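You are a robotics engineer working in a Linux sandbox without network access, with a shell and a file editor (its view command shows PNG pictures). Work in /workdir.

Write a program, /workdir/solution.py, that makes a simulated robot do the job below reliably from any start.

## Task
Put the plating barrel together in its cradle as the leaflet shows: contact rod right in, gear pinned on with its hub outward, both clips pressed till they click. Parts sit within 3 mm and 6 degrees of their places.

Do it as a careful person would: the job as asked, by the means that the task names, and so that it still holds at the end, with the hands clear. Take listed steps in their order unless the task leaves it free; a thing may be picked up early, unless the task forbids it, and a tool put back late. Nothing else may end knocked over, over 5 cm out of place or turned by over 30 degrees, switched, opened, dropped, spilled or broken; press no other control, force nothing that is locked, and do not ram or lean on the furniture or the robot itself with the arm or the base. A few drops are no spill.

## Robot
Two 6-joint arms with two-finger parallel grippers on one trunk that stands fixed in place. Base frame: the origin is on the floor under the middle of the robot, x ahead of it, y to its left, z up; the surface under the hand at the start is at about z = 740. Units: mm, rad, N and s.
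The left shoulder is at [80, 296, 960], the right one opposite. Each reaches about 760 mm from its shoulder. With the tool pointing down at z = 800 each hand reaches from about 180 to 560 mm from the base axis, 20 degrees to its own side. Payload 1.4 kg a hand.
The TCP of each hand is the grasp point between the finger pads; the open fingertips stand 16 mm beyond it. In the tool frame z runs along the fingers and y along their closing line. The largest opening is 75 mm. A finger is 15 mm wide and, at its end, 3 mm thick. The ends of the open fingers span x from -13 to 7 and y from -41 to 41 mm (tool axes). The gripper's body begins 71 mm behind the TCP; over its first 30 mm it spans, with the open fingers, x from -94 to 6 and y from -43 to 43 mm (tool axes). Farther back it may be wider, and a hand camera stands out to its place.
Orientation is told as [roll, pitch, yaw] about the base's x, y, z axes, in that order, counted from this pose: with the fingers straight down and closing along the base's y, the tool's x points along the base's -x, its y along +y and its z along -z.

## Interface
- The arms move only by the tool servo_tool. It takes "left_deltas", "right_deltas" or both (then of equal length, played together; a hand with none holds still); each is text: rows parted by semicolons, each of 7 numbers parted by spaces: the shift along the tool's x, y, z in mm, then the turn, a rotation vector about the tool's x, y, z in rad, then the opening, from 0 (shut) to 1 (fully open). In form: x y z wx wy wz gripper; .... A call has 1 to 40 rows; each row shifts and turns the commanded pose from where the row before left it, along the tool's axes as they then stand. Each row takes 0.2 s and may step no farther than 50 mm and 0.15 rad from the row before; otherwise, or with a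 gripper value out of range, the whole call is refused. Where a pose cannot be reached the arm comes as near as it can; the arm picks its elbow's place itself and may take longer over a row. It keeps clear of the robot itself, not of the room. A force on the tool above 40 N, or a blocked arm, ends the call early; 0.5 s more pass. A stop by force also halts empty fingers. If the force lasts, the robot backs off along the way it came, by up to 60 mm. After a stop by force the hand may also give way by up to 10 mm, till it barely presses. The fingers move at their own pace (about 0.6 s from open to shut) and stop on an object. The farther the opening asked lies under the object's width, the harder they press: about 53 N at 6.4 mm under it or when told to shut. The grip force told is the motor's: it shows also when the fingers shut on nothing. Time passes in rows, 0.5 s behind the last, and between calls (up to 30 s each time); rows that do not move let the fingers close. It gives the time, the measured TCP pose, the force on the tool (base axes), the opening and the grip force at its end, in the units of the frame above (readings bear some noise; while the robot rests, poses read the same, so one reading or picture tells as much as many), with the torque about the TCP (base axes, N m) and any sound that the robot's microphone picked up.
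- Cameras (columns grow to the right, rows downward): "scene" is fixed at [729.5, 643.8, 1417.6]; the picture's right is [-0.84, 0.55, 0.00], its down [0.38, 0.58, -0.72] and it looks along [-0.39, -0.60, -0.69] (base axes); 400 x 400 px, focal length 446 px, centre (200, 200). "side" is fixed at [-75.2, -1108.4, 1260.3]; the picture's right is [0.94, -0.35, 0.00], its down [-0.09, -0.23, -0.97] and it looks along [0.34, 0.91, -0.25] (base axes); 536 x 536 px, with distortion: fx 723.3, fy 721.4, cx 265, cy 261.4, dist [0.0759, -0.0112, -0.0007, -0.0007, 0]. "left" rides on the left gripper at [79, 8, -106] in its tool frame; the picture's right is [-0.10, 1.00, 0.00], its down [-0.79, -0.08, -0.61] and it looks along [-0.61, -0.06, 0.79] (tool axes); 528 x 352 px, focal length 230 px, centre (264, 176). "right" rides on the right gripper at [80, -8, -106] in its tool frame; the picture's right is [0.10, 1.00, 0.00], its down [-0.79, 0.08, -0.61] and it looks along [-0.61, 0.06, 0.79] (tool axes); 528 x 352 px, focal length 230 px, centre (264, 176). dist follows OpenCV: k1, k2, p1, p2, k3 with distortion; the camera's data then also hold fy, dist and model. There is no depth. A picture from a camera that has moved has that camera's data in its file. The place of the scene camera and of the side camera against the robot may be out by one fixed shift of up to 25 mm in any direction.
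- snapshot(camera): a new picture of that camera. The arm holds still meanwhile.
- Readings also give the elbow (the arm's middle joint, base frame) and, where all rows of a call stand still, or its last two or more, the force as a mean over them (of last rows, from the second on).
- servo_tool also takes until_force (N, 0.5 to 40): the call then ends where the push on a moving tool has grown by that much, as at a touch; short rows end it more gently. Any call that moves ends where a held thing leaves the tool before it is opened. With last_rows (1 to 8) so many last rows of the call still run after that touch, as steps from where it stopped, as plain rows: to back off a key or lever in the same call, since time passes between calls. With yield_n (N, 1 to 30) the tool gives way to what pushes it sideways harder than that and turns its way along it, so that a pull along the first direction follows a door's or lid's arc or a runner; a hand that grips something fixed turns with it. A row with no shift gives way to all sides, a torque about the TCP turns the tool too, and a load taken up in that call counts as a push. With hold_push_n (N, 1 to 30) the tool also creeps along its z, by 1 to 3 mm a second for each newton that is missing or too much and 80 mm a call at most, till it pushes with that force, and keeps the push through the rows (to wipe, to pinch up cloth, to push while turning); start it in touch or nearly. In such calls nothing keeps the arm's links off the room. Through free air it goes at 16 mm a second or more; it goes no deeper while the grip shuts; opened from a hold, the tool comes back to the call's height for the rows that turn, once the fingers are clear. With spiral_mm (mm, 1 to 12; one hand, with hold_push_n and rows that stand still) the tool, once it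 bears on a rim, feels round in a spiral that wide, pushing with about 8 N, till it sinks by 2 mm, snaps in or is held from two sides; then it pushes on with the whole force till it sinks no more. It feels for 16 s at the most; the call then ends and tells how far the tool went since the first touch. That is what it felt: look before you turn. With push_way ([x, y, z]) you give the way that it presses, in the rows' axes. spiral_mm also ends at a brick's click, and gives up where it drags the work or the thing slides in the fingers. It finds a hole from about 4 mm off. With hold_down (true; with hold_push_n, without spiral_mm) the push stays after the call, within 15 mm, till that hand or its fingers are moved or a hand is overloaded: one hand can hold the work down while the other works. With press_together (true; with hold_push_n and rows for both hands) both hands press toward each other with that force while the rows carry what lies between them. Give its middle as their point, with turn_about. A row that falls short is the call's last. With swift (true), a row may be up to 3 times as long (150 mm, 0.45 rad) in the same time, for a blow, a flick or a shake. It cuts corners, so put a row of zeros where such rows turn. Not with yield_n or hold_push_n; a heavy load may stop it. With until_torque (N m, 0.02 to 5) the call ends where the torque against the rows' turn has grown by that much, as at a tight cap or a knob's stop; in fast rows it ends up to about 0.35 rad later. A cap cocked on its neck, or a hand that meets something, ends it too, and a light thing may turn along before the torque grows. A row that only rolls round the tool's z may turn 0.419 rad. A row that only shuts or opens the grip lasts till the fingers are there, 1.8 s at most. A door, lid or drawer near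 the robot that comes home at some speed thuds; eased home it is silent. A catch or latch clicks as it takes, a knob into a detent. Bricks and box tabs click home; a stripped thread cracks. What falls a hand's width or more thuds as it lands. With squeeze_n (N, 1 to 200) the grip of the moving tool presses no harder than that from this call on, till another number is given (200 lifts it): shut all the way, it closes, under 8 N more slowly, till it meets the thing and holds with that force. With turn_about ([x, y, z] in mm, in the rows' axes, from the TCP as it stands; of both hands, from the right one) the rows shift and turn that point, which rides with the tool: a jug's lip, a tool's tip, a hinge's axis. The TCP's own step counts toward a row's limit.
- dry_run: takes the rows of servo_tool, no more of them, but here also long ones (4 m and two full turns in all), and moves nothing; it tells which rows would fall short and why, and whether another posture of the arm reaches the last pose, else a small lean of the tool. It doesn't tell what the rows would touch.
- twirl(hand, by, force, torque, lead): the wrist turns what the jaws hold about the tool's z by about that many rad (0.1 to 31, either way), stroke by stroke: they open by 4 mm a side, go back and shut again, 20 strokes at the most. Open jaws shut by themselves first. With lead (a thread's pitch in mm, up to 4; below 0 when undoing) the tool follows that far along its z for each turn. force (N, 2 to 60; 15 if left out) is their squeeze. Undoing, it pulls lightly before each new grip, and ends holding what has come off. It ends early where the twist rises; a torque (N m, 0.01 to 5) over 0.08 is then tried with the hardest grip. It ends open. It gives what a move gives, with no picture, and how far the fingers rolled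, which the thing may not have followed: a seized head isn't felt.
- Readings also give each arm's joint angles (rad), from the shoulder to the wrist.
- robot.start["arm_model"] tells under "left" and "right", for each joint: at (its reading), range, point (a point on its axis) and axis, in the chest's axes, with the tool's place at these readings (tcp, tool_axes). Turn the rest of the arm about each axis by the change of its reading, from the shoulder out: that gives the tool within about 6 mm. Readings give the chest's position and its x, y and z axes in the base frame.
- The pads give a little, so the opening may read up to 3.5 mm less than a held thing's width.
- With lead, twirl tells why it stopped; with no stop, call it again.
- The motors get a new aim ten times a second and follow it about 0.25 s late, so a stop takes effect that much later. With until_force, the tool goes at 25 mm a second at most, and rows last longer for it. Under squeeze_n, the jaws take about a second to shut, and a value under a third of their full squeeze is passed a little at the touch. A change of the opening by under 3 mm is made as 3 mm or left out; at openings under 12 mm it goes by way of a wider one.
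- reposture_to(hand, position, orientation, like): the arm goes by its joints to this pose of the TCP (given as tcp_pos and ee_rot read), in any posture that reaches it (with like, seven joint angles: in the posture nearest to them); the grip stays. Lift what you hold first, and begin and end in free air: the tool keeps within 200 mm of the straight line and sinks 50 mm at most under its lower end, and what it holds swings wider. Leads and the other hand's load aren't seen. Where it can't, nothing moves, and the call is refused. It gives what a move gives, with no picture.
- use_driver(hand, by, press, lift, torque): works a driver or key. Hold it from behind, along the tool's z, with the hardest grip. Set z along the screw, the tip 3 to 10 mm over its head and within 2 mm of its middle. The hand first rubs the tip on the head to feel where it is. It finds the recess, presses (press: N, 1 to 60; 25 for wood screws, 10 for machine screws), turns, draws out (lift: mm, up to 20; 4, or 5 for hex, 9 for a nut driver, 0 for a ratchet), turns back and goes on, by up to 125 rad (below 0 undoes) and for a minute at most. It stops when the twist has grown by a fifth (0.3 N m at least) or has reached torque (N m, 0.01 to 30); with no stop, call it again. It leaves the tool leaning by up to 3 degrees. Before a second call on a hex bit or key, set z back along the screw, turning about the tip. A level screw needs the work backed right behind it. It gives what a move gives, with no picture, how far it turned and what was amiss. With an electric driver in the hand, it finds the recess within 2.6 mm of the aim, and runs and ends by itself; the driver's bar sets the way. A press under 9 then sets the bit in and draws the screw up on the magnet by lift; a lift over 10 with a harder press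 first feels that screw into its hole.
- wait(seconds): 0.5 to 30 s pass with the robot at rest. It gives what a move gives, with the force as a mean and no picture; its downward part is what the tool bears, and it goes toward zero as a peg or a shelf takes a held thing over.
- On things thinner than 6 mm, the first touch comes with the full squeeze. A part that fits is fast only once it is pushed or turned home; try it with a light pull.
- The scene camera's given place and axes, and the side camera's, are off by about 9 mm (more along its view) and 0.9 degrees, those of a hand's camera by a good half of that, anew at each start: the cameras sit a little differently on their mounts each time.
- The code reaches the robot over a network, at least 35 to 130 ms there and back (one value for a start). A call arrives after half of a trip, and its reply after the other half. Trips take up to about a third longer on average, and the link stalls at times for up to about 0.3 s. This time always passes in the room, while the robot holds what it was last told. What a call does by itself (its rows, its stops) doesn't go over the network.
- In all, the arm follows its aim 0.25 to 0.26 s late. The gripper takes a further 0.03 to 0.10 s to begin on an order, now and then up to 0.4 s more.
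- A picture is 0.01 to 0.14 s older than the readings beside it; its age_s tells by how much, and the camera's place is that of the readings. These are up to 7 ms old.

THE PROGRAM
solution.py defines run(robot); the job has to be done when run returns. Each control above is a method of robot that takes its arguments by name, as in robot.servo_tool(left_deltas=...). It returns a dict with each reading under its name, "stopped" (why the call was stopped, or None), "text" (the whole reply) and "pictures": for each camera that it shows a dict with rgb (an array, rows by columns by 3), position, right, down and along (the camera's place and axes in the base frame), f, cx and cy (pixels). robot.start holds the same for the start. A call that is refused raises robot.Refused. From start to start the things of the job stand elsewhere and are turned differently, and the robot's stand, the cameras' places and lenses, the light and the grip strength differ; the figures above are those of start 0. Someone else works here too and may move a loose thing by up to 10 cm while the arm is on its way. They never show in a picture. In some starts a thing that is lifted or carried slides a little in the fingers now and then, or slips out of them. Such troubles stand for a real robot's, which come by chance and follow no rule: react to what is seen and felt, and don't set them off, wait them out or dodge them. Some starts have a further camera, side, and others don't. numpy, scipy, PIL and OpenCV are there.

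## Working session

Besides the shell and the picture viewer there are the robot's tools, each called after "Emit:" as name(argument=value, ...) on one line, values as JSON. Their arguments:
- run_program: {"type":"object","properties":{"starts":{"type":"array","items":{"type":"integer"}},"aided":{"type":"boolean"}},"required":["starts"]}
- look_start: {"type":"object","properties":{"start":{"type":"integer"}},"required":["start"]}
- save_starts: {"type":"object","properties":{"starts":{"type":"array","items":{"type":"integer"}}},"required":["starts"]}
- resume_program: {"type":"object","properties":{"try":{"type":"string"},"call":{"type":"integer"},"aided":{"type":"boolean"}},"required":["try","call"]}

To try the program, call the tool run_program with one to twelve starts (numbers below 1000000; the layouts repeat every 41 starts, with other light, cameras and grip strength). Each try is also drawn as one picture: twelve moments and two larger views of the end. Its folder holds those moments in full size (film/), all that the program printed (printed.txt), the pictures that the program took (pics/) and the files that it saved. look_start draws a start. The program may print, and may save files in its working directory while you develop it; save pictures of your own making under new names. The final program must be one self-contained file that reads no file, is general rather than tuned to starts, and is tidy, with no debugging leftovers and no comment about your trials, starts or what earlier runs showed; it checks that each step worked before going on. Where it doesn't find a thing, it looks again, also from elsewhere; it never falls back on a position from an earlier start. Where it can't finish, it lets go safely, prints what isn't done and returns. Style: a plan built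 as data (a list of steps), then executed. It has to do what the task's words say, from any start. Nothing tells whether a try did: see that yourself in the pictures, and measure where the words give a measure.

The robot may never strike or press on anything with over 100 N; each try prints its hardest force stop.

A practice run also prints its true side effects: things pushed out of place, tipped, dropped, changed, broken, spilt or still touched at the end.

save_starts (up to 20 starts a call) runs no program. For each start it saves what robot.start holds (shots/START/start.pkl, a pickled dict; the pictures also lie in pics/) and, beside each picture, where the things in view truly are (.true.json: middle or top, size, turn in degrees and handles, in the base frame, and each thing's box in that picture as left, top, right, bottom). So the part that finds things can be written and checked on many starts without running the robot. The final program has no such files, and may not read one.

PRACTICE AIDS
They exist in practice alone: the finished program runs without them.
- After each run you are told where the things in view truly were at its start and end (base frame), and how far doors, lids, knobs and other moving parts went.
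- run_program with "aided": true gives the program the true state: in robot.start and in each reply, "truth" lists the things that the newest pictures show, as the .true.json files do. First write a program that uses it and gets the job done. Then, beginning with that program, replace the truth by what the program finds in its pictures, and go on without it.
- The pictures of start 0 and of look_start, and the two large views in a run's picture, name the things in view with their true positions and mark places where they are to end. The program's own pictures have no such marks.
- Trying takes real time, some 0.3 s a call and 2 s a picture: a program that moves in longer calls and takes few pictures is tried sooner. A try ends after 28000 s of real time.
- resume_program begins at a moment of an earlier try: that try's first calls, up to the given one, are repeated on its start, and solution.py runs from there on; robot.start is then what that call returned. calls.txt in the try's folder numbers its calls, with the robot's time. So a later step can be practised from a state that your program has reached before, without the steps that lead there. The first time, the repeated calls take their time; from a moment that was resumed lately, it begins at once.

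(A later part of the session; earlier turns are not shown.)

```bash
cd /workdir; cat src/d_things.py src/e_motion.py
```

```text
# ---------------------------------------------------------------- the parts and the plan

TABLE = 740.0
LIFT = 42.0
DRUM, LEAFLET = drum_shape(), leaflet_shape()
JIG = blocks(((84, 116), (-216, -184), (-68, -41)), ((-74, 74), (-13, 13), (-68, -60)))  # pin stand, cradle's lugs
PAD_SPOTS = ((-2, 4), (-1, 8), (2, 11), (-3, 11), (3, 13.5), (-3, 13.5), (6, 15.5))


@dataclass(eq=False)
class Pinch:
    """A way to take a part between the pads, told in the part's frame."""

    point: tuple
    closing: np.ndarray
    way: np.ndarray        # where the fingers point when the hand is upright
    width: float
    leans: tuple = (12,)   # the best leans of the hand toward its camera's side, in degrees
    cost: float = 0.0
    short: float = 0.0     # how far before the seat the fingers have to let go; infinite if it won't do for seating


class Kind:
    """A kind of part.

    paint: for each tint, the solids that show it; it is sought by the first. turns: the turns that leave it as it is.
    rests: how it can lie on the table, the usual way first. holder: what it stands in when it rests that way.
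    twins: moves after which it looks much the same, but isn't.
    tip: the point that enters first. heel: (point, opening) where fingertips can push it home.
    """

    def __init__(self, name, shape, paint, turns, rests, pinches, tip, heel, holder=None, twins=()):
        self.name, self.shape, self.tints, self.turns, self.rests = name, shape, list(paint), turns, rests
        self.tip, self.heel, self.holder, self.twins = np.array(tip, float), heel, holder, twins
        draw = np.random.default_rng(0).dirichlet
        inside = [draw([0.6 / len(hull) ** 0.5] * len(hull), 300) @ hull for hull in shape.hulls]
        self.size = np.ptp(np.vstack(shape.hulls), axis=0).max()
        self.middle = (np.vstack(shape.hulls).min(0) + np.vstack(shape.hulls).max(0)) / 2
        marks = [spread_out(np.vstack([0.85 * inside[k] + 0.15 * shape.hulls[k].mean(0) for k in solids]), 30 // len(paint))
                 for solids in paint.values()]
        self.marks, self.anchor = np.vstack(marks), marks[0].mean(0)
        self.balls = np.c_[spread_out(np.vstack(shape.hulls + inside), 40), np.full(40, 2.0)]
        rows = []
        for pinch, sign, lean, (x, z) in itertools.product(pinches, (1, -1), range(-84, 85, 6), PAD_SPOTS):
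            upright = frame(np.c_[np.cross(sign * pinch.closing, pinch.way), sign * pinch.closing, pinch.way], pinch.point)
            leaning = min(1.5, *(abs(lean - best) / 25 + 0.3 * rank for rank, best in enumerate(pinch.leans)))
            rows.append((upright @ spin(1, -lean * DEG) @ shift(-x, 0, -z), pinch.width, pinch.short,
                         pinch.cost + leaning + z / 10 + abs(x - lean / 12) / 30 + (z > 15)))
        grips, widths, shorts, costs = map(np.array, zip(*rows))
        near, free = [(shape, HERE, 0)] + [(holder, HERE, 2)] * bool(holder), np.zeros(len(grips), bool)
        for width in set(widths):
            balls = hand_balls(width + 1.5)
            free[widths == width] = clearance(put(grips[widths == width], balls[:, :3]), balls[:, 3], near, 1.0) > 0.1
        self.grips, self.widths, self.shorts, self.costs = grips[free], widths[free], shorts[free], costs[free]


def turns_about(axis, n):
    return spin(axis, np.arange(n) * 2 * np.pi / n)


BAFFLE = Kind(
    "baffle", baffle_shape(), {"blue": [0]}, turns_about(2, 2),
    rests=[shift(0, 0, 45.5), shift(0, 0, 2) @ spin(0, 90 * DEG)],
    pinches=[Pinch((0, 0, 33), EY, -EZ, 3.5), Pinch((0, 0, 33), EY, -EZ, 3.5, (36,), cost=0.6, short=16),
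             Pinch((0, 0, 35), EX, -EZ, 41, cost=0.9, short=24)],
    tip=(0, 0, -40.4), heel=((0, 0, 40.4), 0),
    holder=blocks(((-27, 27), (3, 16), (-45.5, -17)), ((-27, 27), (-16, -3), (-45.5, -17))))
ROD = Kind(
    "contact rod", rod_shape(), {"yellow": [0], "grey": [2]}, turns_about(1, 4),
    rests=[shift(0, 0, 15), shift(0, 0, 9) @ spin(0, 3 * DEG)],
    pinches=[Pinch((0, 16, 1.5), EX, -EZ, 18, (30,))] + [
        Pinch((0, -20, 0), roll[:3, 0], -roll[:3, 2], 6, (24,), cost=0.8, short=42)
        for roll in spin(1, np.array([-36, -26, -14, 14, 26, 36]) * DEG)],
    tip=(0, -137, 0), heel=((0, 30, 0), 0),
    holder=blocks(((-13, 13), (-113, 27), (-15, -9)), ((-13, 13), (-96, -86), (-9, -3))))
GEAR = Kind(
    "gear", gear_shape(), {"yellow": [0, 1]}, turns_about(2, 4),
    rests=[HERE, shift(0, 0, 18) @ spin(0, np.pi)],
    pinches=[Pinch((0, 0, 14), turn[:3, 0], -EZ, 26, (40, -33)) for turn in turns_about(2, 24)[:12]],
    tip=(0, 0, 0), heel=((0, 0, 18), 16), twins=turns_about(2, 28)[1:7])
PIN = Kind(
    "pin", pin_shape(), {"green": [0]}, turns_about(2, 24),
    rests=[shift(0, 0, 6.4) @ spin(1, 90 * DEG)],
    pinches=[Pinch((0, 0, 11), EY, EX, 13, (33,)), Pinch((0, 0, -1.6), EZ, EX, 41.3, cost=0.5, short=np.inf)] + [
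        Pinch((0, 0, 10), spin(0, skew * DEG)[:3, 1], EX, width, cost=cost, short=np.inf)
        for skew, width, cost in ((20, 19, 0.6), (-20, 19, 0.6), (40, 23, 0.9), (-40, 23, 0.9))] + [
        Pinch((0, 0, -1), spin(0, skew * DEG)[:3, 1], EX, 42, cost=1.2, short=np.inf) for skew in (68, -68)],
    tip=(0, 0, -22.3), heel=((0, 0, 19), 0), twins=[about((0, 0, 9.5), spin(0, np.pi))])
DOOR = Kind(
    "door", door_shape(), {"cream": [0]}, turns_about(2, 2),
    rests=[shift(0, 0, 6), shift(0, 0, 16.5) @ spin(1, 140 * DEG)],
    pinches=[Pinch((0, 0, 13), EX, -EZ, 12), Pinch((0, 0, 13), EY, -EZ, 30, cost=0.4)] + [
        Pinch((0, y, 2), EX, -EZ, 50, cost=0.8, short=np.inf) for y in (-48, 48)],
    tip=(0, 0, -6), heel=((0, 0, 20), 0))
CLIP = Kind(
    "clip", clip_shape(), {"red": [0, 1, 2, 3]}, turns_about(2, 2),
    rests=[shift(0, 0, 13.4), shift(0, 0, 7) @ spin(0, 90 * DEG), shift(0, 0, 17.5) @ spin(0, np.pi)],
    pinches=[Pinch((0, 0, 11), EX, -EZ, 16), Pinch((0, 0, 11), EY, -EZ, 14, cost=0.3)],
    tip=(0, 0, -13.4), heel=((0, 0, 17.5), 0))
KINDS = (GEAR, BAFFLE, DOOR, ROD, PIN, CLIP)


@dataclass(eq=False)
class Step:
    """One part to be put in. Seat and way are told in the drum's frame, depths back from the seat."""

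    name: str
    kind: Kind
    seat: np.ndarray
    way: np.ndarray
    entry: float           # the depth at which the tip meets the mouth
    play: float            # how far apart the tries lie when the hand feels for the mouth
    force: float           # the push that it gets at the seat
    view: tuple = None     # from where its depth is seen best, to either side
    askew: float = 0.0     # the turn with which it passes the mouth more easily
    slot: float = 0.0      # then the depth at which its slot begins
    clicks: bool = False   # it is home when it is heard to click
    watched: bool = False  # its own hand's camera does not see well how it is held


PLAN = [
    Step("baffle into its slot", BAFFLE, shift(0, 0, 3.5), -EZ, 88.9, 2.4, 4, (0, 0.6, 0.8), 28 * DEG, 75, watched=True),
    Step("contact rod right in", ROD, shift(0, 96, 0), -EY, 136, 2.8, 11, (0.6, 0.1, 0.8), watched=True),
    Step("gear onto the shaft, hub outward", GEAR, shift(0, -85, 0) @ spin(0, 90 * DEG), EY, 34, 1.4, 7, (0.5, 0.35, 0.8)),
    Step("pin through the shaft", PIN, shift(0, -111.5, 6), -EZ, 22.3, 2.4, 4, (0.65, 0.45, 0.6)),
    Step("door onto the collar", DOOR, shift(0, 0, 52), -EZ, 6, 1.5, 5, (0.75, 0.2, 0.6)),
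    Step("clip at the gear's end", CLIP, shift(0, -46.6, 57), -EZ, 12.4, 1.7, 26, clicks=True),
    Step("clip at the rod's end", CLIP, shift(0, 46.6, 57), -EZ, 12.4, 1.7, 26, clicks=True),
]


@dataclass(eq=False)
class Thing:
    """One part in the room, as it was last seen."""

    kind: Kind
    pose: np.ndarray = None
    trust: float = 0.0
    state: str = "loose"   # or "held", or "placed"
    sight: object = None
    moved: bool = False
    upset: bool = False    # it may no longer rest in the usual way
    detours: int = 0
    lift: float = LIFT     # the height from which it is approached, and to which it is lifted

    @property
    def middle(self):
        return put(self.pose, self.kind.middle)


# ---------------------------------------------------------------- moving

class Trouble(Exception):
    """A move or a step did not come off."""


def ease(n):
    """Fractions of a way, for n rows that start and end softly."""
    t = np.arange(1, n + 1) / n
    return t * t * (3 - 2 * t)


def thread(stations, fractions):
    """Postures along a way of straight pieces in joint space."""
    stations = np.array(stations)
    lengths = np.linalg.norm(np.diff(stations, axis=0) * [3, 3, 2.5, 1.5, 1.3, 1], axis=1) + 1e-9
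    ends = np.r_[0, np.cumsum(lengths)]
    return np.stack([np.interp(fractions * ends[-1], ends, column) for column in stations.T], -1)


class Mover:
    """Moves the arms between the obstacles that are known."""

    def __init__(self, robot):
        self.robot = robot
        self.arms = {hand: Arm(hand, robot.start) for hand in HANDS}
        self.random = np.random.default_rng(0)
        self.things = [Thing(step.kind) for step in PLAN]
        self.fixtures = {"robot": (blocks(((-70, 175), (-440, 440), (790, 850)), ((-110, 10), (-60, 60), (790, 1700))), HERE)}
        self.clicked = False

    def other(self, arm):
        return self.arms["right" if arm.hand == "left" else "left"]

    def obstacles(self, but=()):
        fixed = [(shape, pose, 0) for name, (shape, pose) in self.fixtures.items() if name not in but]
        return fixed + [(thing.kind.shape, thing.pose, 3 * (thing.state == "loose")) for thing in self.things
                        if thing.pose is not None and thing.state != "held" and thing not in but]

    def room(self, arm, postures, width, load=None, but=(), alone=False):
        """How far the arm stays from everything. Only the fingers and their load may come down to the table."""
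        middles, radii = arm.balls(postures, width, load)
        least = clearance(middles, radii, self.obstacles(but))
        if "table" not in but:
            least = np.minimum(least, (middles[..., 2] - radii - TABLE - 8 * (radii > 6.5)).min(-1))
        if not alone:
            other = self.other(arm)
            centres, sizes = other.balls(other.posture, other.opening, other.load)
            for k in np.flatnonzero((sizes > 15) | (np.arange(len(sizes)) % 9 == 0)):
                distance = np.linalg.norm(middles - centres[k], axis=-1) - radii
                least = np.minimum(least, distance.min(-1) - max(sizes[k], 20))
        return least

    def send(self, arm, poses):
        """Command these poses of the tool, one a row."""
        for first in range(0, len(poses), 40):
            some = poses[first:first + 40]
            rows = np.c_[untwist(inv(np.concatenate([[arm.told], some[:-1]])) @ some), np.full(len(some), arm.opening / 75)]
            text = ";".join(" ".join(f"{value:.6f}" for value in row) for row in rows)
            try:
                reply = self.robot.servo_tool(**{arm.hand + "_deltas": text})
            except self.robot.Refused as refusal:
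                raise Trouble(f"the {arm.hand} arm refused a move ({refusal})") from refusal
            for each in self.arms.values():
                each.read(reply)
            arm.told = some[-1]
            self.clicked |= any(word in str(reply.get("heard")) for word in ("snap", "click"))
            if reply["stopped"] or "out of reach" in reply["text"]:
                arm.forget_command()
                raise Trouble(f"the {arm.hand} arm stopped short ({reply['stopped'] or 'out of reach'})")
            if arm.thing and arm.width < min(5, arm.gripped / 2):
                arm.forget_command()
                raise Trouble(f"the {arm.thing.kind.name} slipped out of the fingers")

    def follow(self, arm, postures, rest=2):
        poses = shift(arm.trim[:3]) @ chain(arm.base, postures)[-1] @ twist(arm.trim * [0, 0, 0, 1, 1, 1])
        before = np.concatenate([[arm.told], poses[:-1]])
        far, turn = gap(before, poses)
        pieces = np.ceil(np.maximum(far / 44, turn / 0.135) + 1e-9).astype(int)
        self.send(arm, np.concatenate([*map(between, before, poses, pieces)] + [poses[-1:]] * rest))
        arm.aimed = postures[-1]

    def glide(self, arm, tool, pace=10.0, rest=1):
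        """Take the tool straight to a pose, by about pace mm a row."""
        start = arm.frames(arm.aimed)[-1]
        far, turn = gap(start, tool)
        way = start @ twist(np.outer(ease(2 + int(max(far, turn * 250) / pace)), untwist(inv(start) @ tool)))
        postures, reach = arm.reach(way)
        if reach[-1] < 0.012 or reach.min() < 0:
            raise Trouble(f"the {arm.hand} arm cannot reach there")
        self.follow(arm, postures, rest)

    def correct(self, arm, tool, point, free=np.zeros(3), slack=0.0):
        """Trim the command by what the readings miss of a pose, above all at a point of the tool.

        The miss along the free direction, and the first millimetres of slack, are left as they are.
        """
        now = arm.tool()
        miss = put(tool, point) - put(now, point)
        miss -= free * (miss @ free)
        miss = unit(miss) * max(0, np.linalg.norm(miss) - slack)
        turn = untwist(inv(now) @ tool)[3:] * (0 if slack else 0.4)
        limits = np.array([9, 9, 9, 0.04, 0.04, 0.04])
        arm.trim = np.clip(arm.trim + np.r_[0.7 * miss - now[:3, :3] @ np.cross(turn, point), turn], -limits, limits)

    def aim(self, arm, tool, point, within=0.8, tries=4, free=np.zeros(3)):
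        """Glide to a pose and work off the joints' lag."""
        self.glide(arm, tool)
        for _ in range(tries):
            miss = put(tool, point) - put(arm.tool(), point)
            if np.linalg.norm(miss - free * (miss @ free)) < within:
                break
            self.correct(arm, tool, point, free)
            self.glide(arm, tool, rest=0)

    def route(self, arm, goal, margin):
        """A way to a posture that keeps the margin wherever its two ends allow."""
        def room(postures):
            return self.room(arm, postures, max(arm.opening, arm.width), arm.load)

        ends = np.array([arm.posture, goal])
        tools = arm.frames(ends)[-1]
        at_ends = np.minimum(room(ends), margin) - 2
        lifted = []
        for end, tool in zip(ends, tools):
            postures, reach = arm.reach(shift(0, 0, np.arange(0, 200, 30)) @ tool)
            lifted.append([end] + [p for p, r in zip(postures[1:], reach[1:]) if r > 0.05])
        for attempt in range(400):
            if attempt < 7:
                via = [some[min(attempt, len(some) - 1)] for some in lifted]
            else:
                first, last = (some[self.random.integers(len(some))] for some in lifted)
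                high = [p + self.random.normal(size=6) * min(0.5, 0.004 * attempt) for p in (first, last)]
                for posture, tuck in zip(high, self.random.uniform(0, min(1, attempt / 60), 2)):
                    posture[1:4] += tuck * (np.array([-0.2, 0.0, -0.8]) - posture[1:4])
                via = [first, *np.clip(high, LOW + 0.08, HIGH - 0.08), last]
            way = [ends[0], *via, goal]
            postures = thread(way, np.linspace(0, 1, 70))
            distance, turn = gap(arm.frames(postures)[-1][:, None], tools)
            allowed = (at_ends + 0.12 * np.maximum(distance, 100 * turn)).min(1).clip(max=margin)
            allowed = np.minimum(allowed, allowed * (1 if attempt < 200 else 0.6))
            if (postures[:, 2] > -1.25).all() and (room(postures) >= allowed - 0.5).all():
                return way
        raise Trouble(f"no free way for the {arm.hand} arm")

    def travel(self, arm, goal, margin=22.0):
        way = self.route(arm, goal, margin)
        poses = chain(arm.base, thread(way, np.linspace(0, 1, 41)))[-1]
        far, turn = gap(poses[:-1], poses[1:])
        arm.trim = np.zeros(6)
        self.follow(arm, thread(way, ease(3 + int(np.maximum(far / 32, turn / 0.11).sum()))))
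        far, turn = gap(arm.told, chain(arm.base, arm.posture)[-1])
        if far > 14 or turn > 0.09:
            arm.forget_command()
            self.follow(arm, goal[None])

    def park(self, arm):
        if np.abs(arm.posture - arm.park).max() > 0.1:
            self.travel(arm, arm.park)

    def grip(self, arm, opening):
        arm.opening = float(np.clip(opening, 0, 75))
        self.send(arm, np.array([arm.told] * 2))
```

```bash
cd /workdir; cat src/f_sight.py src/g_look.py
```

```text
# ---------------------------------------------------------------- looking

BLURS = (2.5, 1.5, 1, 0.7, 0.5)


class Sight:
    """A picture of a hand camera, with the posture in which it was taken.

    Covers are what blocks the camera's sight: (shape, view, growth) each.
    """

    def __init__(self, arm, data):
        self.arm, self.posture, self.width = arm, arm.posture, arm.width
        self.picture = Picture(data)
        self.gripper = gripper_shape(arm.side, arm.width)
        self.drum = None

    @property
    def camera(self):
        return self.arm.frames(self.posture)[-1] @ self.arm.mount

    def covers(self, things=(), grow=1.0):
        """The hand and other things, (shape, pose) each."""
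        back = inv(self.camera)
        return [(self.gripper, inv(self.arm.mount), 1.5)] + [(shape, back @ pose, grow) for shape, pose in things]

    def shows(self, points, covers):
        return self.picture.open_to(put(inv(self.camera), points), covers)

    def distance(self, point):
        return np.linalg.norm(point - self.camera[:3, 3])

    def on_level(self, pixels, height):
        """Where the pixels' rays come down to this height."""
        camera = self.camera
        rays = self.picture.rays(pixels) @ camera[:3, :3].T
        return camera[:3, 3] + rays * ((height - camera[2, 3]) / np.minimum(rays[:, 2:], -1e-3))

    def fit(self, shape, pose, covers, prior, reach, blurs=BLURS, rate=None):
        """Fit a shape that may lie up to reach mm from the pose. The fit's pose is a view."""
        view = inv(self.camera) @ pose
        guesses = [view]
        if reach:
            middle = put(view, bound(np.vstack(shape.hulls))[:3])
            spread = 2.5 if reach > 8 else 1.5
            step = np.linalg.norm(middle) / self.picture.focal * spread
            across = np.arange(-np.ceil(reach / step), np.ceil(reach / step) + 1) * step
            rolls = np.linspace(-1, 1, 5) * reach / 500 if reach > 8 else [0]
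            x, y, z, roll = combos(across, across, (-0.35 * reach, 0, 0.35 * reach), rolls)
            moves = shift(np.c_[x, y, 0 * x] + np.outer(z, unit(middle))) @ about(middle, spin(2, roll))
            guesses += self.picture.search(shape, view, moves, covers, spread, 4)
        return max((Fit(shape, self.picture, covers, guess, view, prior, blurs) for guess in guesses),
                   key=rate or (lambda fit: fit.quality * min(1, fit.amount / 100) ** 0.5))

    def tinted(self, kind, marks):
        """Which of a part's marks, given in the camera's frame, have their tint."""
        groups = np.split(self.picture.project(marks), len(kind.tints), -2)
        return np.concatenate([self.picture.at(self.picture.tinted(tint, self.arm.cast), pixels)
                               for tint, pixels in zip(kind.tints, groups)], -1)

    def paint(self, kind, view, covers):
        """The share of a part's marks that have its tint, and the share of them that is in sight."""
        marks = put(view, kind.marks)
        seen = self.picture.open_to(marks, covers)
        return self.tinted(kind, marks)[seen].sum() / max(1, seen.sum()), seen.mean()

    def rate(self, kind, fit, covers):
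        """How sure the fit of a part is that may be largely hidden."""
        return fit.quality * min(1, 0.4 + self.paint(kind, fit.pose, covers)[0]) * min(1, fit.amount / 25)

    def judge(self, kind, pose, covers, reach=0):
        """Fit a part that rests near the pose; gives how sure that is, and the pose."""
        prior = turned(sure(8, 8, 0.8, 0.012, 0.012, 0.15), shift(-put(pose, kind.middle)) @ pose)
        fit = self.fit(kind.shape, pose, covers, prior, reach, rate=lambda each: self.rate(kind, each, covers)
                       * (1 - 0.2 * np.tanh(gap(self.camera @ each.pose, pose)[0] / 8)))
        paint, seen = self.paint(kind, fit.pose, covers)
        return fit.quality * min(1, 0.25 + paint) * min(1, seen / 0.7) * min(1, fit.amount / 15), self.camera @ fit.pose

    def tell_apart(self, kind, pose, covers):
        """Judge a part against the poses in which it looks much the same."""
        return max((self.judge(kind, pose @ twin, covers) for twin in [HERE, *kind.twins]), key=lambda each: each[0])

    def leads(self, kind, covers):
        """The pixels of patches that have the kind's tint and might be a part of it."""
        rows, columns = np.nonzero(self.picture.tinted(kind.tints[0], self.arm.cast)[::2, ::2])
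        points = self.on_level(2.0 * np.c_[columns, rows], TABLE + put(kind.rests[0], kind.anchor)[2])
        rays = points - self.camera[:3, 3]
        good = (np.linalg.norm(rays, axis=1) < 480) & (unit(rays)[:, 2] < -0.42)
        good[good] = self.shows(points[good], covers)
        rows, columns, points = rows[good], columns[good], points[good]
        mask = np.zeros(self.picture.size[::-1] // 2, np.uint8)
        mask[rows, columns] = 1
        labels = cv2.connectedComponents(cv2.dilate(mask, np.ones((3, 3), np.uint8)))[1][rows, columns]
        found = []
        for label in np.unique(labels):
            some = labels == label
            area = some.sum() * (2 * self.distance(points[some].mean(0)) / self.picture.focal) ** 2
            if some.sum() > 3 and 0.01 < area / kind.size ** 2 < 1.5:
                found.append(2.0 * np.c_[columns[some], rows[some]])
        return sorted(found, key=len, reverse=True)[:4]

    def explains(self, kind, pose, patch):
        """The share of a patch that a part in this pose would fill."""
        grain = self.distance(pose[:3, 3]) / self.picture.focal
        back = inv(pose) @ self.camera
        return kind.shape.hides(back[:3, 3], put(back, 2000 * self.picture.rays(patch)), 2 * grain).mean()

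    def recognise(self, kind, rest, patch, covers):
        """Try a part in every turn around a patch; gives the best judgement."""
        picture, back = self.picture, inv(self.camera)
        anchor = put(rest, kind.anchor)
        spot = self.on_level(patch.mean(0)[None], TABLE + anchor[2])[0]
        grain = self.distance(spot) / picture.focal
        step = max(kind.size / 40, 1.5 * grain)
        spread = 1.5 if step < 2 * grain else 2.5 if step < 3.5 * grain else 4
        across = np.arange(-np.ceil(0.27 * kind.size / step), np.ceil(0.27 * kind.size / step) + 1) * step
        slides = np.c_[tuple(combos(across, across, [0]))]
        moves = (slides @ back[:3, :3].T).astype(np.float32)[:, None]
        alike = ((rest @ kind.turns @ inv(rest))[:, 2, 2] > 0.999).sum()
        tries = []
        for yaw in np.arange(0, 2 * np.pi / alike, min(0.2, 2.5 * step / kind.size)):
            pose = shift(spot) @ spin(2, yaw) @ shift(-anchor) @ rest
            points, _, normals, weights = picture.outline(kind.shape, back @ pose, covers)
            if len(points) > 10:
                paint = self.tinted(kind, put(back @ pose, kind.marks) + moves).mean(1)
                likely = np.argsort(-paint)[:250]
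                few = slice(None, None, 1 + len(points) // 100)
                pixels = picture.project(put(back @ pose, points[few]).astype(np.float32) + moves[likely])
                marks = picture.agreement(pixels, normals[few], weights[few], spread) * (0.25 + paint[likely])
                tries.append((marks.max(), shift(slides[likely[marks.argmax()]]) @ pose))
        tries.sort(key=lambda each: -each[0])
        judged = [self.judge(kind, pose, covers) for _, pose in tries[:8]]
        return max(((mark * min(1, self.explains(kind, pose, patch) / 0.9) ** 2, pose) for mark, pose in judged),
                   key=lambda each: each[0], default=(0, None))


def from_above(steepness):
    return lambda directions: -np.abs(directions[:, 2] - steepness)


class Looker(Mover):
    """Finds the drum, by it the errors of the arms and of their cameras, and then the loose parts."""

    def __init__(self, robot):
        super().__init__(robot)
        self.sights = [Sight(arm, robot.start["pictures"][hand]) for hand, arm in self.arms.items()]
        self.drum = None
        unknown = blocks(((200, 1200), (-900, 900), (TABLE, TABLE + 130)))
        unknown.solid([(x, y, z) for x, z in ((510, TABLE), (1200, TABLE), (1200, 1660)) for y in (-900, 900)])
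        self.fixtures["unknown"] = (unknown, HERE)

    def snap(self, arm):
        return Sight(arm, self.robot.snapshot(camera=arm.hand)["pictures"][arm.hand])

    def in_the_way(self, but=()):
        """The things that are known well enough to count as covers."""
        fixed = [each for name, each in self.fixtures.items() if name not in ("robot", "unknown", *but)]
        return fixed + [(thing.kind.shape, thing.pose) for thing in self.things
                        if thing.trust > 0.3 and thing.state != "held" and thing not in but]

    def vantages(self, arm, target, distances, margin, count=1500):
        """Free postures in which the hand's camera has the target clear of the fingers, and the camera's poses."""
        draw = self.random.uniform
        turns = (spin(2, draw(-np.pi, np.pi, count)) @ spin(0, self.random.normal(0, 0.35, count))
                 @ spin(1, draw(-0.9, 0.7, count)) @ DOWN @ arm.mount)
        rays = unit(np.c_[draw(-0.25, 0.25, count), draw(-0.42, -0.2, count), np.ones(count)])
        turns[:, :3, 3] = target
        cameras = turns @ shift(-rays * draw(*distances, (count, 1)))
        postures, reach = arm.reach(cameras @ inv(arm.mount))
        good = (reach > 0.12) & (postures[:, 2] > -1.1)
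        good[good] = self.room(arm, postures[good], 75, alone=not self.other(arm).thing) > margin
        return postures[good], cameras[good]

    def take(self, arm):
        """Make way for this arm, unless the other is at work."""
        if not self.other(arm).thing:
            self.park(self.other(arm))

    def look_at(self, target, distances, liking, but=()):
        """Take a picture of the target with a free hand; liking rates the directions from the target to the camera."""
        blockers, choices = self.in_the_way(but), []
        blockers += [(gripper_shape(arm.side, arm.width), arm.tool()) for arm in self.arms.values() if arm.thing]
        for arm in self.arms.values():
            if arm.thing:
                continue
            postures, cameras = self.vantages(arm, target, distances, 24)
            merits = (liking(unit(cameras[:, :3, 3] - target)) + self.random.normal(0, 0.04, len(cameras))
                      - 0.06 * np.abs(postures - arm.posture).max(1) + 0.1 * arm.side * np.tanh((target[1] - self.drum[1, 3]) / 100))
            for k in np.argsort(-merits)[:60]:
                eye = cameras[k, :3, 3]
                if not any(shape.hides(put(inv(pose), eye), put(inv(pose), target[None]))[0] for shape, pose in blockers):
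                    choices.append((merits[k], arm, postures[k]))
                    break
        if not choices:
            return None
        _, arm, posture = max(choices, key=lambda choice: choice[0])
        self.take(arm)
        arm.opening = 75
        self.travel(arm, posture)
        return self.snap(arm)

    # ---- the drum and the arms' errors

    def seat_camera(self, arm):
        """Where the camera sits on the hand, from the fingers in its pictures."""
        pictures = [s.picture for s in self.sights if s.arm is arm and s.width > 74]
        edges = gripper_shape(arm.side, 75)
        edges.solids = []
        nominal = inv(nominal_mount(arm.side))
        moves = shift(*combos(np.arange(-12, 12.1, 1.5), np.arange(-12, 12.1, 1.5), np.arange(-21, 22, 3)))
        guesses = [inv(arm.mount)] + pictures[-1].search(edges, nominal, moves, keep=2)
        fits = [Fit(edges, pictures, (), guess, nominal, sure(8, 8, 8, 0.008, 0.008, 0.008), BLURS) for guess in guesses]
        arm.mount = inv(max(fits, key=lambda fit: fit.quality).pose)

    def spot_drum(self, sight, places, reach):
        prior = sure(*[reach] * 3, *[reach / 600] * 3)
        fit = max((sight.fit(DRUM, place, sight.covers(), prior, reach, (4, *BLURS)) for place in places),
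                  key=lambda fit: fit.quality * min(1, fit.amount / 100))
        if fit.quality > 0.37 and fit.amount > 100:
            sight.drum = fit
        return sight.drum

    def calibrate(self):
        """The drum's place and the arms' errors that best explain all sights of the drum."""
        groups = []
        for arm in self.arms.values():
            seen = [s for s in self.sights if s.arm is arm and s.drum]
            spread = [np.linalg.inv(s.drum.information + sure(*[9] * 3, *[0.05] * 3))
                      + np.diag(np.square([0.4] * 3 + [0.002] * 3)) for s in seen]
            groups.append((arm, np.array([s.posture for s in seen]), np.array([s.drum.pose for s in seen]), spread))

        def unpack(x):
            return shift(x[36], x[37], TABLE + 68) @ spin(2, x[38]), x[:36].reshape(2, 18) * Arm.DOUBT

        def misses(x):
            drum, errors = unpack(x)
            out = [x[:36]]
            for (arm, postures, views, spread), e in zip(groups, errors):
                if len(views):
                    miss = untwist(inv(arm.frames(postures, e)[-1] @ arm.mount @ views) @ drum)
                    out.append(np.linalg.solve(np.linalg.cholesky(spread), miss[..., None]).ravel())
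            return np.concatenate(out)

        guess = np.r_[np.concatenate([arm.errors / Arm.DOUBT for arm in self.arms.values()]), self.drum[:2, 3], 0]
        self.drum, errors = unpack(least_squares(misses, guess, loss="soft_l1", f_scale=2.5, x_scale="jac").x)
        for arm, e in zip(self.arms.values(), errors):
            arm.errors = e
        self.fixtures.update(drum=(DRUM, self.drum), jig=(JIG, self.drum))

    def find_drum(self):
        middle = (490, 50, TABLE + 68)
        places = shift(*combos((-95, 0, 95), (-100, 0, 100), [0])) @ shift(middle)
        for attempt in range(6):
            arm = self.arms[HANDS[attempt % 2]]
            postures, cameras = self.vantages(arm, middle, (340, 400), 40)
            steep = unit(cameras[:, :3, 3] - middle)[:, 2]
            self.take(arm)
            self.travel(arm, postures[np.argmax(steep - 0.15 * np.abs(postures - arm.posture).max(1))], 40)
            sight = self.snap(arm)
            self.sights.append(sight)
            self.seat_camera(arm)
            if self.spot_drum(sight, places, 60):
                self.drum = sight.camera @ sight.drum.pose
                self.calibrate()
                unknown = blocks(((-300, 600), (-900, 900), (-68, 22)))
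                unknown.solid([(x, y, z) for x, z in ((130, -68), (325, 200), (600, 200), (600, -68)) for y in (-330, 330)])
                self.fixtures["unknown"] = (unknown, self.drum)
                return
        raise Trouble("the drum was not found")

    def learn_arm(self, arm, wanted=7):
        """Look at the drum in very different postures."""
        self.take(arm)
        for attempt in range(wanted + 5):
            seen = [s.posture for s in self.sights if s.arm is arm and s.drum]
            if len(seen) >= wanted:
                break
            margin = 25 if len(seen) > 2 else 45
            postures, _ = self.vantages(arm, self.drum[:3, 3], (210, 330), margin)
            novelty = np.linalg.norm((postures[:, None] - np.array(seen or [arm.posture])) * [3, 2, 2, 1, 1.5, 0.7], axis=2)
            effort = np.abs(postures - arm.posture).max(1)
            self.travel(arm, postures[np.argmax(np.minimum(novelty.min(1), 2.2) * bool(seen) - 0.35 * effort)], margin)
            self.sights.append(self.snap(arm))
            if not seen:
                self.seat_camera(arm)
            if self.spot_drum(self.sights[-1], [self.drum], 20 if len(seen) > 2 else 45):
                self.calibrate()
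        if len(seen) < 4:
            raise Trouble(f"the {arm.hand} camera did not show the drum")
        self.seat_camera(arm)
        self.calibrate()
        self.learn_cast(arm)

    def learn_cast(self, arm):
        """The chroma that this camera gives to the lit parts of the drum."""
        points, samples = put(self.drum, np.c_[tuple(combos(range(-21, 22, 7), range(-66, 67, 6), (0, 20, 45)))]), []
        for sight in self.sights:
            if sight.arm is arm and sight.drum:
                pixels = sight.picture.project(put(inv(sight.camera), points[sight.shows(points, sight.covers())]))
                light = sight.picture.at(sight.picture.rgb, pixels).max(1)
                samples.append(sight.picture.at(sight.picture.chroma, pixels)[(light > np.median(light)) & (light < 245)])
        arm.cast = np.median(np.vstack(samples), 0)

    def find_leaflet(self):
        """The leaflet is only an obstacle. Without a clear sight of it, all the room behind the drum counts as one."""
        x, y, yaw = combos(np.arange(125, 200, 4), np.arange(-130, 131, 5), np.arange(-5, 6) * DEG)
        poses, marks, total = self.drum @ shift(x, y, -68) @ spin(2, yaw), 0, 0
        for sight in self.sights:
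            back = inv(sight.camera)
            points, _, normals, weights = sight.picture.outline(LEAFLET, back @ poses[len(poses) // 2],
                                                                sight.covers(self.in_the_way()))
            if len(points) > 10:
                marks += weights.sum() * sight.picture.agreement(sight.picture.project(put(back @ poses, points)),
                                                                 normals, weights, 2.5)
                total += weights.sum()
        if np.max(marks) > 0.3 * total:
            self.fixtures["leaflet"] = (LEAFLET, poses[np.argmax(marks)])
        else:
            behind = Shape(8.0)
            behind.solid(put(poses[np.abs(x - 145) < 2], np.vstack(LEAFLET.hulls)).reshape(-1, 3).round())
            self.fixtures["leaflet"] = (behind, HERE)

    # ---- the loose parts

    def on_table(self, point):
        x, y, _ = put(inv(self.drum), point)
        return -200 < x < 400 and -560 < y < 340

    def scan(self, sight, kinds):
        """Bring the places of the loose parts of these kinds up to date from one picture."""
        for kind in kinds:
            things = [thing for thing in self.things if thing.kind is kind and thing.state == "loose"]
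            covers = sight.covers(self.in_the_way(things), 2.0) if things else None
            for thing in things:
                if thing.pose is not None and sight.distance(thing.middle) < 330:
                    mark, pose = sight.judge(kind, thing.pose, covers, 5)
                    if mark > 0.36:
                        self.note(thing, sight, mark, pose)
                    elif sight.shows(put(thing.pose, kind.marks), covers).mean() > 0.8:
                        thing.trust *= 0.4
            for patch in sight.leads(kind, covers) if things else ():
                if any(thing.sight is sight and thing.trust > 0.45 and sight.explains(kind, thing.pose, patch) > 0.6
                       for thing in things) or not self.on_table(sight.on_level(patch, TABLE + 10).mean(0)):
                    continue
                mark, pose = sight.recognise(kind, kind.rests[0], patch, covers)
                for rest in kind.rests[1:] if any(thing.upset for thing in things) else ():
                    other, lying = sight.recognise(kind, rest, patch, covers)
                    if other > 1.15 * mark:
                        mark, pose = other / 1.1, lying
                if mark > 0.28:
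                    near = [thing for thing in things if thing.pose is not None
                            and np.linalg.norm(thing.middle - put(pose, kind.middle)) < 0.45 * kind.size]
                    self.note(min(near or things, key=lambda thing: thing.trust), sight, mark, pose, True)

    def note(self, thing, sight, mark, pose, rival=False):
        trust = mark * min(1, 240 / sight.distance(pose[:3, 3])) ** 0.5
        if trust > thing.trust * (1 if rival or thing.sight is sight else 0.85):
            thing.pose, thing.trust, thing.sight = pose, trust, sight
            kind = thing.kind
            if kind.holder and abs(pose[2, 3] - TABLE - kind.rests[0][2, 3]) < 3.5 and not thing.moved:
                self.fixtures[kind.name + " holder"] = (kind.holder, pose)

    def search(self, found, near=None, looks=14):
        """Look over the table, first around the place given, till found() holds."""
        spots = put(self.drum, np.c_[tuple(combos(range(-165, 300, 25), range(-480, 320, 25), [-58]))])
        centre, width = (put(self.drum, (0, -50, 0)), (170, 270)) if near is None else (near, (110, 110))
        unseen = 1 / (1 + (((spots - centre)[:, :2] / width) ** 2).sum(1)) ** 2
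        unseen[clearance(spots[:, None], 0, [(*self.fixtures[name], 0) for name in ("drum", "leaflet")]) < 8] = 0
        close = np.linalg.norm(spots[:, None] - spots, axis=2) < 110
        for _ in range(looks):
            if found():
                break
            best = np.argmax((close @ unseen) * (unseen > 0.3 * unseen.max()))
            sight = self.look_at(spots[best], (220, 300), from_above(0.95))
            if sight is None:
                unseen[close[best]] *= 0.2
                continue
            self.scan(sight, KINDS)
            rays = spots - sight.camera[:3, 3]
            plain = (np.linalg.norm(rays, axis=1) < 380) & (unit(rays)[:, 2] < -0.6)
            unseen[plain & sight.shows(spots, sight.covers(self.in_the_way(), 6))] *= 0.12

    def survey(self):
        self.find_drum()
        for arm in self.arms.values():
            self.learn_arm(arm)
        self.find_leaflet()
        self.sights.clear()
        self.search(lambda: all(thing.trust > 0.33 for thing in self.things), looks=9)
        del self.fixtures["unknown"]

    def locate(self, kind):
        """A loose part of this kind, freshly seen from close by."""
        things = [thing for thing in self.things if thing.kind is kind and thing.state == "loose"]
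        for attempt in range(5):
            thing = max(things, key=lambda thing: thing.trust)
            if thing.trust < 0.25:
                thing.upset = True
                self.search(lambda: max(each.trust for each in things) > 0.25, None if thing.pose is None else thing.middle)
                thing = max(things, key=lambda thing: thing.trust)
                if thing.trust < 0.25:
                    break
            reach = 120 + 0.5 * kind.size
            sight = self.look_at(thing.middle, (reach, reach + 50), from_above(0.75 if kind is BAFFLE else 0.92), things)
            if sight:
                for each in things:
                    each.trust = min(each.trust, 0.33)
                self.scan(sight, [kind] + [other for other in KINDS if other is not kind])
                seen = [each for each in things if each.sight is sight and each.trust > 0.33]
                if seen:
                    thing = max(seen, key=lambda each: each.trust)
                    thing.pose = sight.tell_apart(kind, thing.pose, sight.covers(self.in_the_way([thing])))[1]
                    return thing
            thing.trust *= 0.7
        raise Trouble(f"the {kind.name} was not found")
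```

```bash
cd /workdir; cat src/h_plan.py src/i_handle.py
```

```text
# ---------------------------------------------------------------- choosing hands and grips

@dataclass(eq=False)
class Choice:
    merit: float
    arm: Arm
    grip: int             # the number of one of the part's grips
    goal: np.ndarray      # the part's pose: in the drum's frame for a seat, in the room's for the table


class Planner(Looker):
    HOVER = 26.0    # the distance from the mouth to which they are carried
    SPARE = 11.0    # by so much the fingers are opened wider than a part

    def fitness(self, arm, ways, widths, but, close=()):
        """How well the arm can go through each row of tool poses; minus infinity where it cannot."""
        if len(ways) > 1500:
            halves = zip(np.array_split(ways, 2), np.array_split(widths, 2))
            return np.concatenate([self.fitness(arm, *half, but, close) for half in halves])
        postures, reach = arm.reach(ways)
        reach, merits = reach.min(1), np.full(len(ways), -np.inf)
        good = (reach > 0.07) & (np.abs(np.diff(postures, axis=1)).max((1, 2)) < 0.7) & (postures[..., 2].min(1) > -1.2)
        for width in np.unique(widths[good]):
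            some = np.flatnonzero(good & (widths == width))
            some = some[self.room(arm, postures[some], width, but=but, alone=True).min(1) > 0.3]
            wide = self.room(arm, postures[some], width, but=(*but, *close), alone=True).min(1)
            merits[some] = 2 * np.minimum(reach[some], 0.3) + 0.1 * np.minimum(wide, 10)
        return merits

    def on_the_table(self, arm, thing, tools, widths):
        """The fitness of tool poses for taking the thing up, or for setting it down."""
        ways = shift(0, 0, np.array([0, 15, thing.lift])) @ tools[:, None]
        return self.fitness(arm, ways, widths + self.SPARE, [thing], ["table", thing.kind.name + " holder"])

    def at_the_seat(self, arm, thing, step):
        """For each grip the best fitness for putting the part in, and the seat's turn that gives it."""
        kind = thing.kind
        seats = step.seat @ kind.turns
        usable = np.flatnonzero(np.isfinite(kind.shorts))
        depths = np.linspace(kind.shorts[usable], step.entry + self.HOVER, 3).T
        ways = self.drum @ shift(-depths[..., None] * step.way) @ (seats[:, None] @ kind.grips[usable])[:, :, None]
        ways = ways.reshape(-1, 3, 4, 4)
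        close = ["drum"] + [other for other in self.things if other.state == "placed"]
        merits = np.full((len(seats), len(kind.grips)), -np.inf)
        merits[:, usable] = self.fitness(arm, ways, np.tile(kind.widths[usable] + 7, len(seats)), [thing], close).reshape(len(seats), -1)
        return merits.max(0), seats[merits.argmax(0)]

    def choose(self, thing, step):
        """The best hand and grip to put the thing in; else to set it down where one will do. True for the former."""
        kind = thing.kind
        options = [(arm, self.on_the_table(arm, thing, thing.pose @ kind.grips, kind.widths) - kind.costs,
                    *self.at_the_seat(arm, thing, step)) for arm in self.arms.values()]
        choices = []
        for arm, taking, placing, seats in options:
            merits = taking + placing + self.random.normal(0, 0.02, len(taking))
            k = merits.argmax()
            choices.append(Choice(merits[k], arm, k, seats[k]))
        direct = max(choices, key=lambda choice: choice.merit)
        if direct.merit > 0.3:
            return direct, True
        detour = self.detour(thing, options)
        if detour.merit > direct.merit + 0.8 and (thing.detours < 2 or direct.merit == -np.inf):
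            return detour, False
        if direct.merit == -np.inf:
            raise Trouble(f"no hand can take the {kind.name}")
        return direct, True

    def free_places(self, thing, rest, count):
        """Poses on the table, in front of the drum or beside it, well away from other things."""
        draw = self.random.uniform
        poses = (self.drum @ shift(draw(-140, 100, 3000), draw(-300, 280, 3000), -68) @ spin(2, draw(-np.pi, np.pi, 3000))
                 @ shift(-put(rest, thing.kind.middle) * [1, 1, 0]) @ rest)
        balls = put(poses, thing.kind.balls[:, :3])
        inside = put(inv(self.drum), balls.reshape(-1, 3)).reshape(balls.shape)
        free = clearance(balls, 2.0, self.obstacles([thing])) > 18
        return poses[free & (inside[..., 0].min(1) > -155) & (inside[..., 1].max(1) < 295)][:count]

    def detour(self, thing, options):
        """A way to set the thing down elsewhere, so that it can be taken anew and put in."""
        kind, best = thing.kind, Choice(-np.inf, None, 0, None)

        def few(merits, rest, count):
            balls = hand_balls(30)
            lowest = (put(rest @ kind.grips, balls[:, :3])[..., 2] - balls[:, 3]).min(1)
            merits = np.where(lowest > 0.3, merits, -np.inf) + self.random.normal(0, 0.25, len(merits))
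            return [k for k in np.argsort(-merits)[:count] if merits[k] > -np.inf]

        def best_for(arm, poses, grips, merits):
            pose, grip = combos(np.arange(len(poses)), np.array(grips, int))
            table = self.on_the_table(arm, thing, poses[pose] @ kind.grips[grip], kind.widths[grip]) + merits[grip]
            table = table.reshape(len(poses), -1)
            return table.max(1), np.array(grips)[table.argmax(1)]

        for rest in kind.rests[bool(kind.holder):]:
            poses = self.free_places(thing, rest, 200)
            again = np.full(len(poses), -np.inf)
            for arm, _, placing, _ in options:
                grips = few(placing - kind.costs, rest, 24)
                if grips and len(poses):
                    again = np.maximum(again, best_for(arm, poses, grips, placing - kind.costs)[0])
            poses, again = poses[again > -np.inf], again[again > -np.inf]
            for arm, taking, _, _ in options:
                grips = few(taking, rest, 24)
                if grips and len(poses):
                    merits, grips = best_for(arm, poses, grips, taking)
                    merits = np.minimum(merits, again) + 0.2 * again
                    k = merits.argmax()
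                    if merits[k] > best.merit:
                        best = Choice(merits[k], arm, grips[k], poses[k])
        return best


# ---------------------------------------------------------------- taking parts up and setting them down

class Handler(Planner):
    PADS = np.array([0.0, 0.0, 10.0])

    def miss(self, arm, tool, point):
        return put(tool, point) - put(arm.tool(), point)

    def back_out(self, arm):
        """Leave a tight place by the straight way that was noted on going in."""
        way_out, arm.way_out = arm.way_out, None
        if way_out is not None:
            self.glide(arm, way_out)

    def relax(self, arm):
        """Stop pressing on anything."""
        arm.trim = np.zeros(6)
        self.follow(arm, np.array([arm.posture]), rest=1)

    def lower(self, arm, tool, point):
        """Come down to a pose from above; gives how far above it the hand was held up."""
        self.aim(arm, shift(0, 0, 20) @ tool, point, tries=2)
        for height in (13, 7, 3, 0):
            goal = shift(0, 0, height) @ tool
            self.glide(arm, goal, rest=0)
            lag = -self.miss(arm, goal, point)[2]
            if lag > 3:
                break
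            self.correct(arm, goal, point, EZ)
        return height + lag

    def take_up(self, thing, choice):
        arm, kind = choice.arm, thing.kind
        grip, width = kind.grips[choice.grip], kind.widths[choice.grip]
        above = arm.reach(shift(0, 0, LIFT) @ thing.pose @ grip)[0]
        self.take(arm)
        arm.opening = next((wide for wide in (75, 60, 45) if wide > width + self.SPARE
                            and self.room(arm, above[None], wide, but=[thing])[0] > 6), width + self.SPARE)
        self.travel(arm, above)
        sight = self.snap(arm)
        mark, pose = sight.judge(kind, thing.pose, sight.covers(self.in_the_way([thing])), 6)
        far, turn = gap(pose, thing.pose)
        if mark < 0.28 or far > 8 or turn > 0.15:
            thing.trust *= 0.5
            self.scan(sight, [kind])
            raise Trouble(f"the {kind.name} is not where it was")
        thing.pose = pose
        tool = shift(0, 0, -0.8) @ pose @ grip
        arm.opening, arm.way_out = width + self.SPARE, shift(0, 0, thing.lift) @ tool
        if self.lower(arm, tool, self.PADS) > 4.5:
            raise Trouble(f"the fingers met something above the {kind.name}")
        x, _, z = inv(grip)[:3, :3] @ inv(pose)[:3, :3] @ self.miss(arm, pose @ grip, self.PADS)
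        self.grip(arm, 0)
        thing.moved = True
        if not (max(width - 4.5, 1.5) < arm.width < width + 2.5 or np.isinf(kind.shorts[choice.grip]) and 8 < arm.width < 53):
            self.grip(arm, max(width + self.SPARE, arm.width + 6))
            raise Trouble(f"the fingers missed the {kind.name}")
        thing.state, arm.thing, arm.held, arm.gripped = "held", thing, shift(x, 0, z) @ inv(grip), arm.width
        self.back_out(arm)
        thing.lift = LIFT

    def fit_held(self, sight, arm, tool, covers, prior, sideways=(0,)):
        """Fit a part that may have slid along the pads; tool is the hand's frame as this camera sees it."""
        kind, view = arm.thing.kind, tool @ arm.held
        x, y, z, turn = combos(np.arange(-9, 9.1, 1.5), sideways, np.arange(-6, 12.1, 1.5), np.arange(-0.4, 0.41, 0.025))
        slides = tool @ shift(x, y, z) @ about(self.PADS, spin(1, turn)) @ inv(tool)
        fits = [Fit(kind.shape, sight.picture, covers, guess, guess, prior, BLURS)
                for guess in [view] + sight.picture.search(kind.shape, view, slides, covers)]
        slid = [np.linalg.norm(put(fit.pose, kind.marks) - put(view, kind.marks), axis=1).mean() for fit in fits]
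        marks = [sight.rate(kind, fit, covers) for fit in fits]
        best = np.argmax(marks * (1 - 0.2 * np.tanh(np.array(slid) / 6)))
        return marks[best], fits[best]

    def see_held(self, sight):
        """Bring the part's pose in the hand up to date."""
        arm = sight.arm
        prior = turned(sure(2, 0.6, 2, 0.025, 0.05, 0.025), shift(-self.PADS) @ arm.held)
        mark, fit = self.fit_held(sight, arm, inv(arm.mount), sight.covers(self.in_the_way(), 0.0), prior)
        if mark > 0.2:
            arm.held = arm.mount @ fit.pose

    def let_go(self, arm, spare):
        """Open the fingers and back out; the part stays where it is."""
        thing = arm.thing
        self.relax(arm)
        thing.pose, thing.state, arm.thing = arm.tool() @ arm.held, "loose", None
        self.grip(arm, arm.width + 2 + spare)
        self.back_out(arm)

    def set_down(self, arm, pose):
        self.travel(arm, arm.reach(shift(0, 0, LIFT) @ pose @ inv(arm.held))[0])
        if arm.thing.kind is not BAFFLE:
            self.see_held(self.snap(arm))
        tool = shift(0, 0, -1) @ pose @ inv(arm.held)
        arm.way_out = shift(0, 0, LIFT) @ tool
        self.lower(arm, tool, self.PADS)
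        arm.thing.trust = 0.4
        self.let_go(arm, self.SPARE - 2)

    def put_away(self, arm):
        """Set the held part down where it came from, or else on a free place that suits the hold."""
        thing, kind = arm.thing, arm.thing.kind
        poses = np.concatenate([self.free_places(thing, rest, 400) for rest in kind.rests[bool(kind.holder):]])
        origin = self.fixtures.get(kind.name + " holder", (None, thing.pose))[1]
        poses = np.concatenate([[origin], poses @ kind.turns[self.random.integers(len(kind.turns), size=len(poses))]])
        merits = self.on_the_table(arm, thing, poses @ inv(arm.held), np.full(len(poses), arm.gripped))
        merits[0] += 1 if origin[2, 3] < TABLE + 50 else -1
        self.set_down(arm, poses[merits.argmax()])

    def recover(self):
        """After trouble: note what was lost, and bring the hands into free air."""
        reply = self.robot.wait(seconds=0.8)
        for arm in self.arms.values():
            arm.read(reply)
            if arm.thing and arm.width < min(5, arm.gripped / 2):
                thing, arm.thing = arm.thing, None
                fallen = put(arm.tool() @ arm.held, thing.kind.middle)
                thing.pose, thing.state, thing.trust = shift(fallen[0], fallen[1], TABLE) @ thing.kind.rests[-1], "loose", 0.0
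            try:
                self.back_out(arm)
            except Trouble as trouble:
                print(trouble)
```

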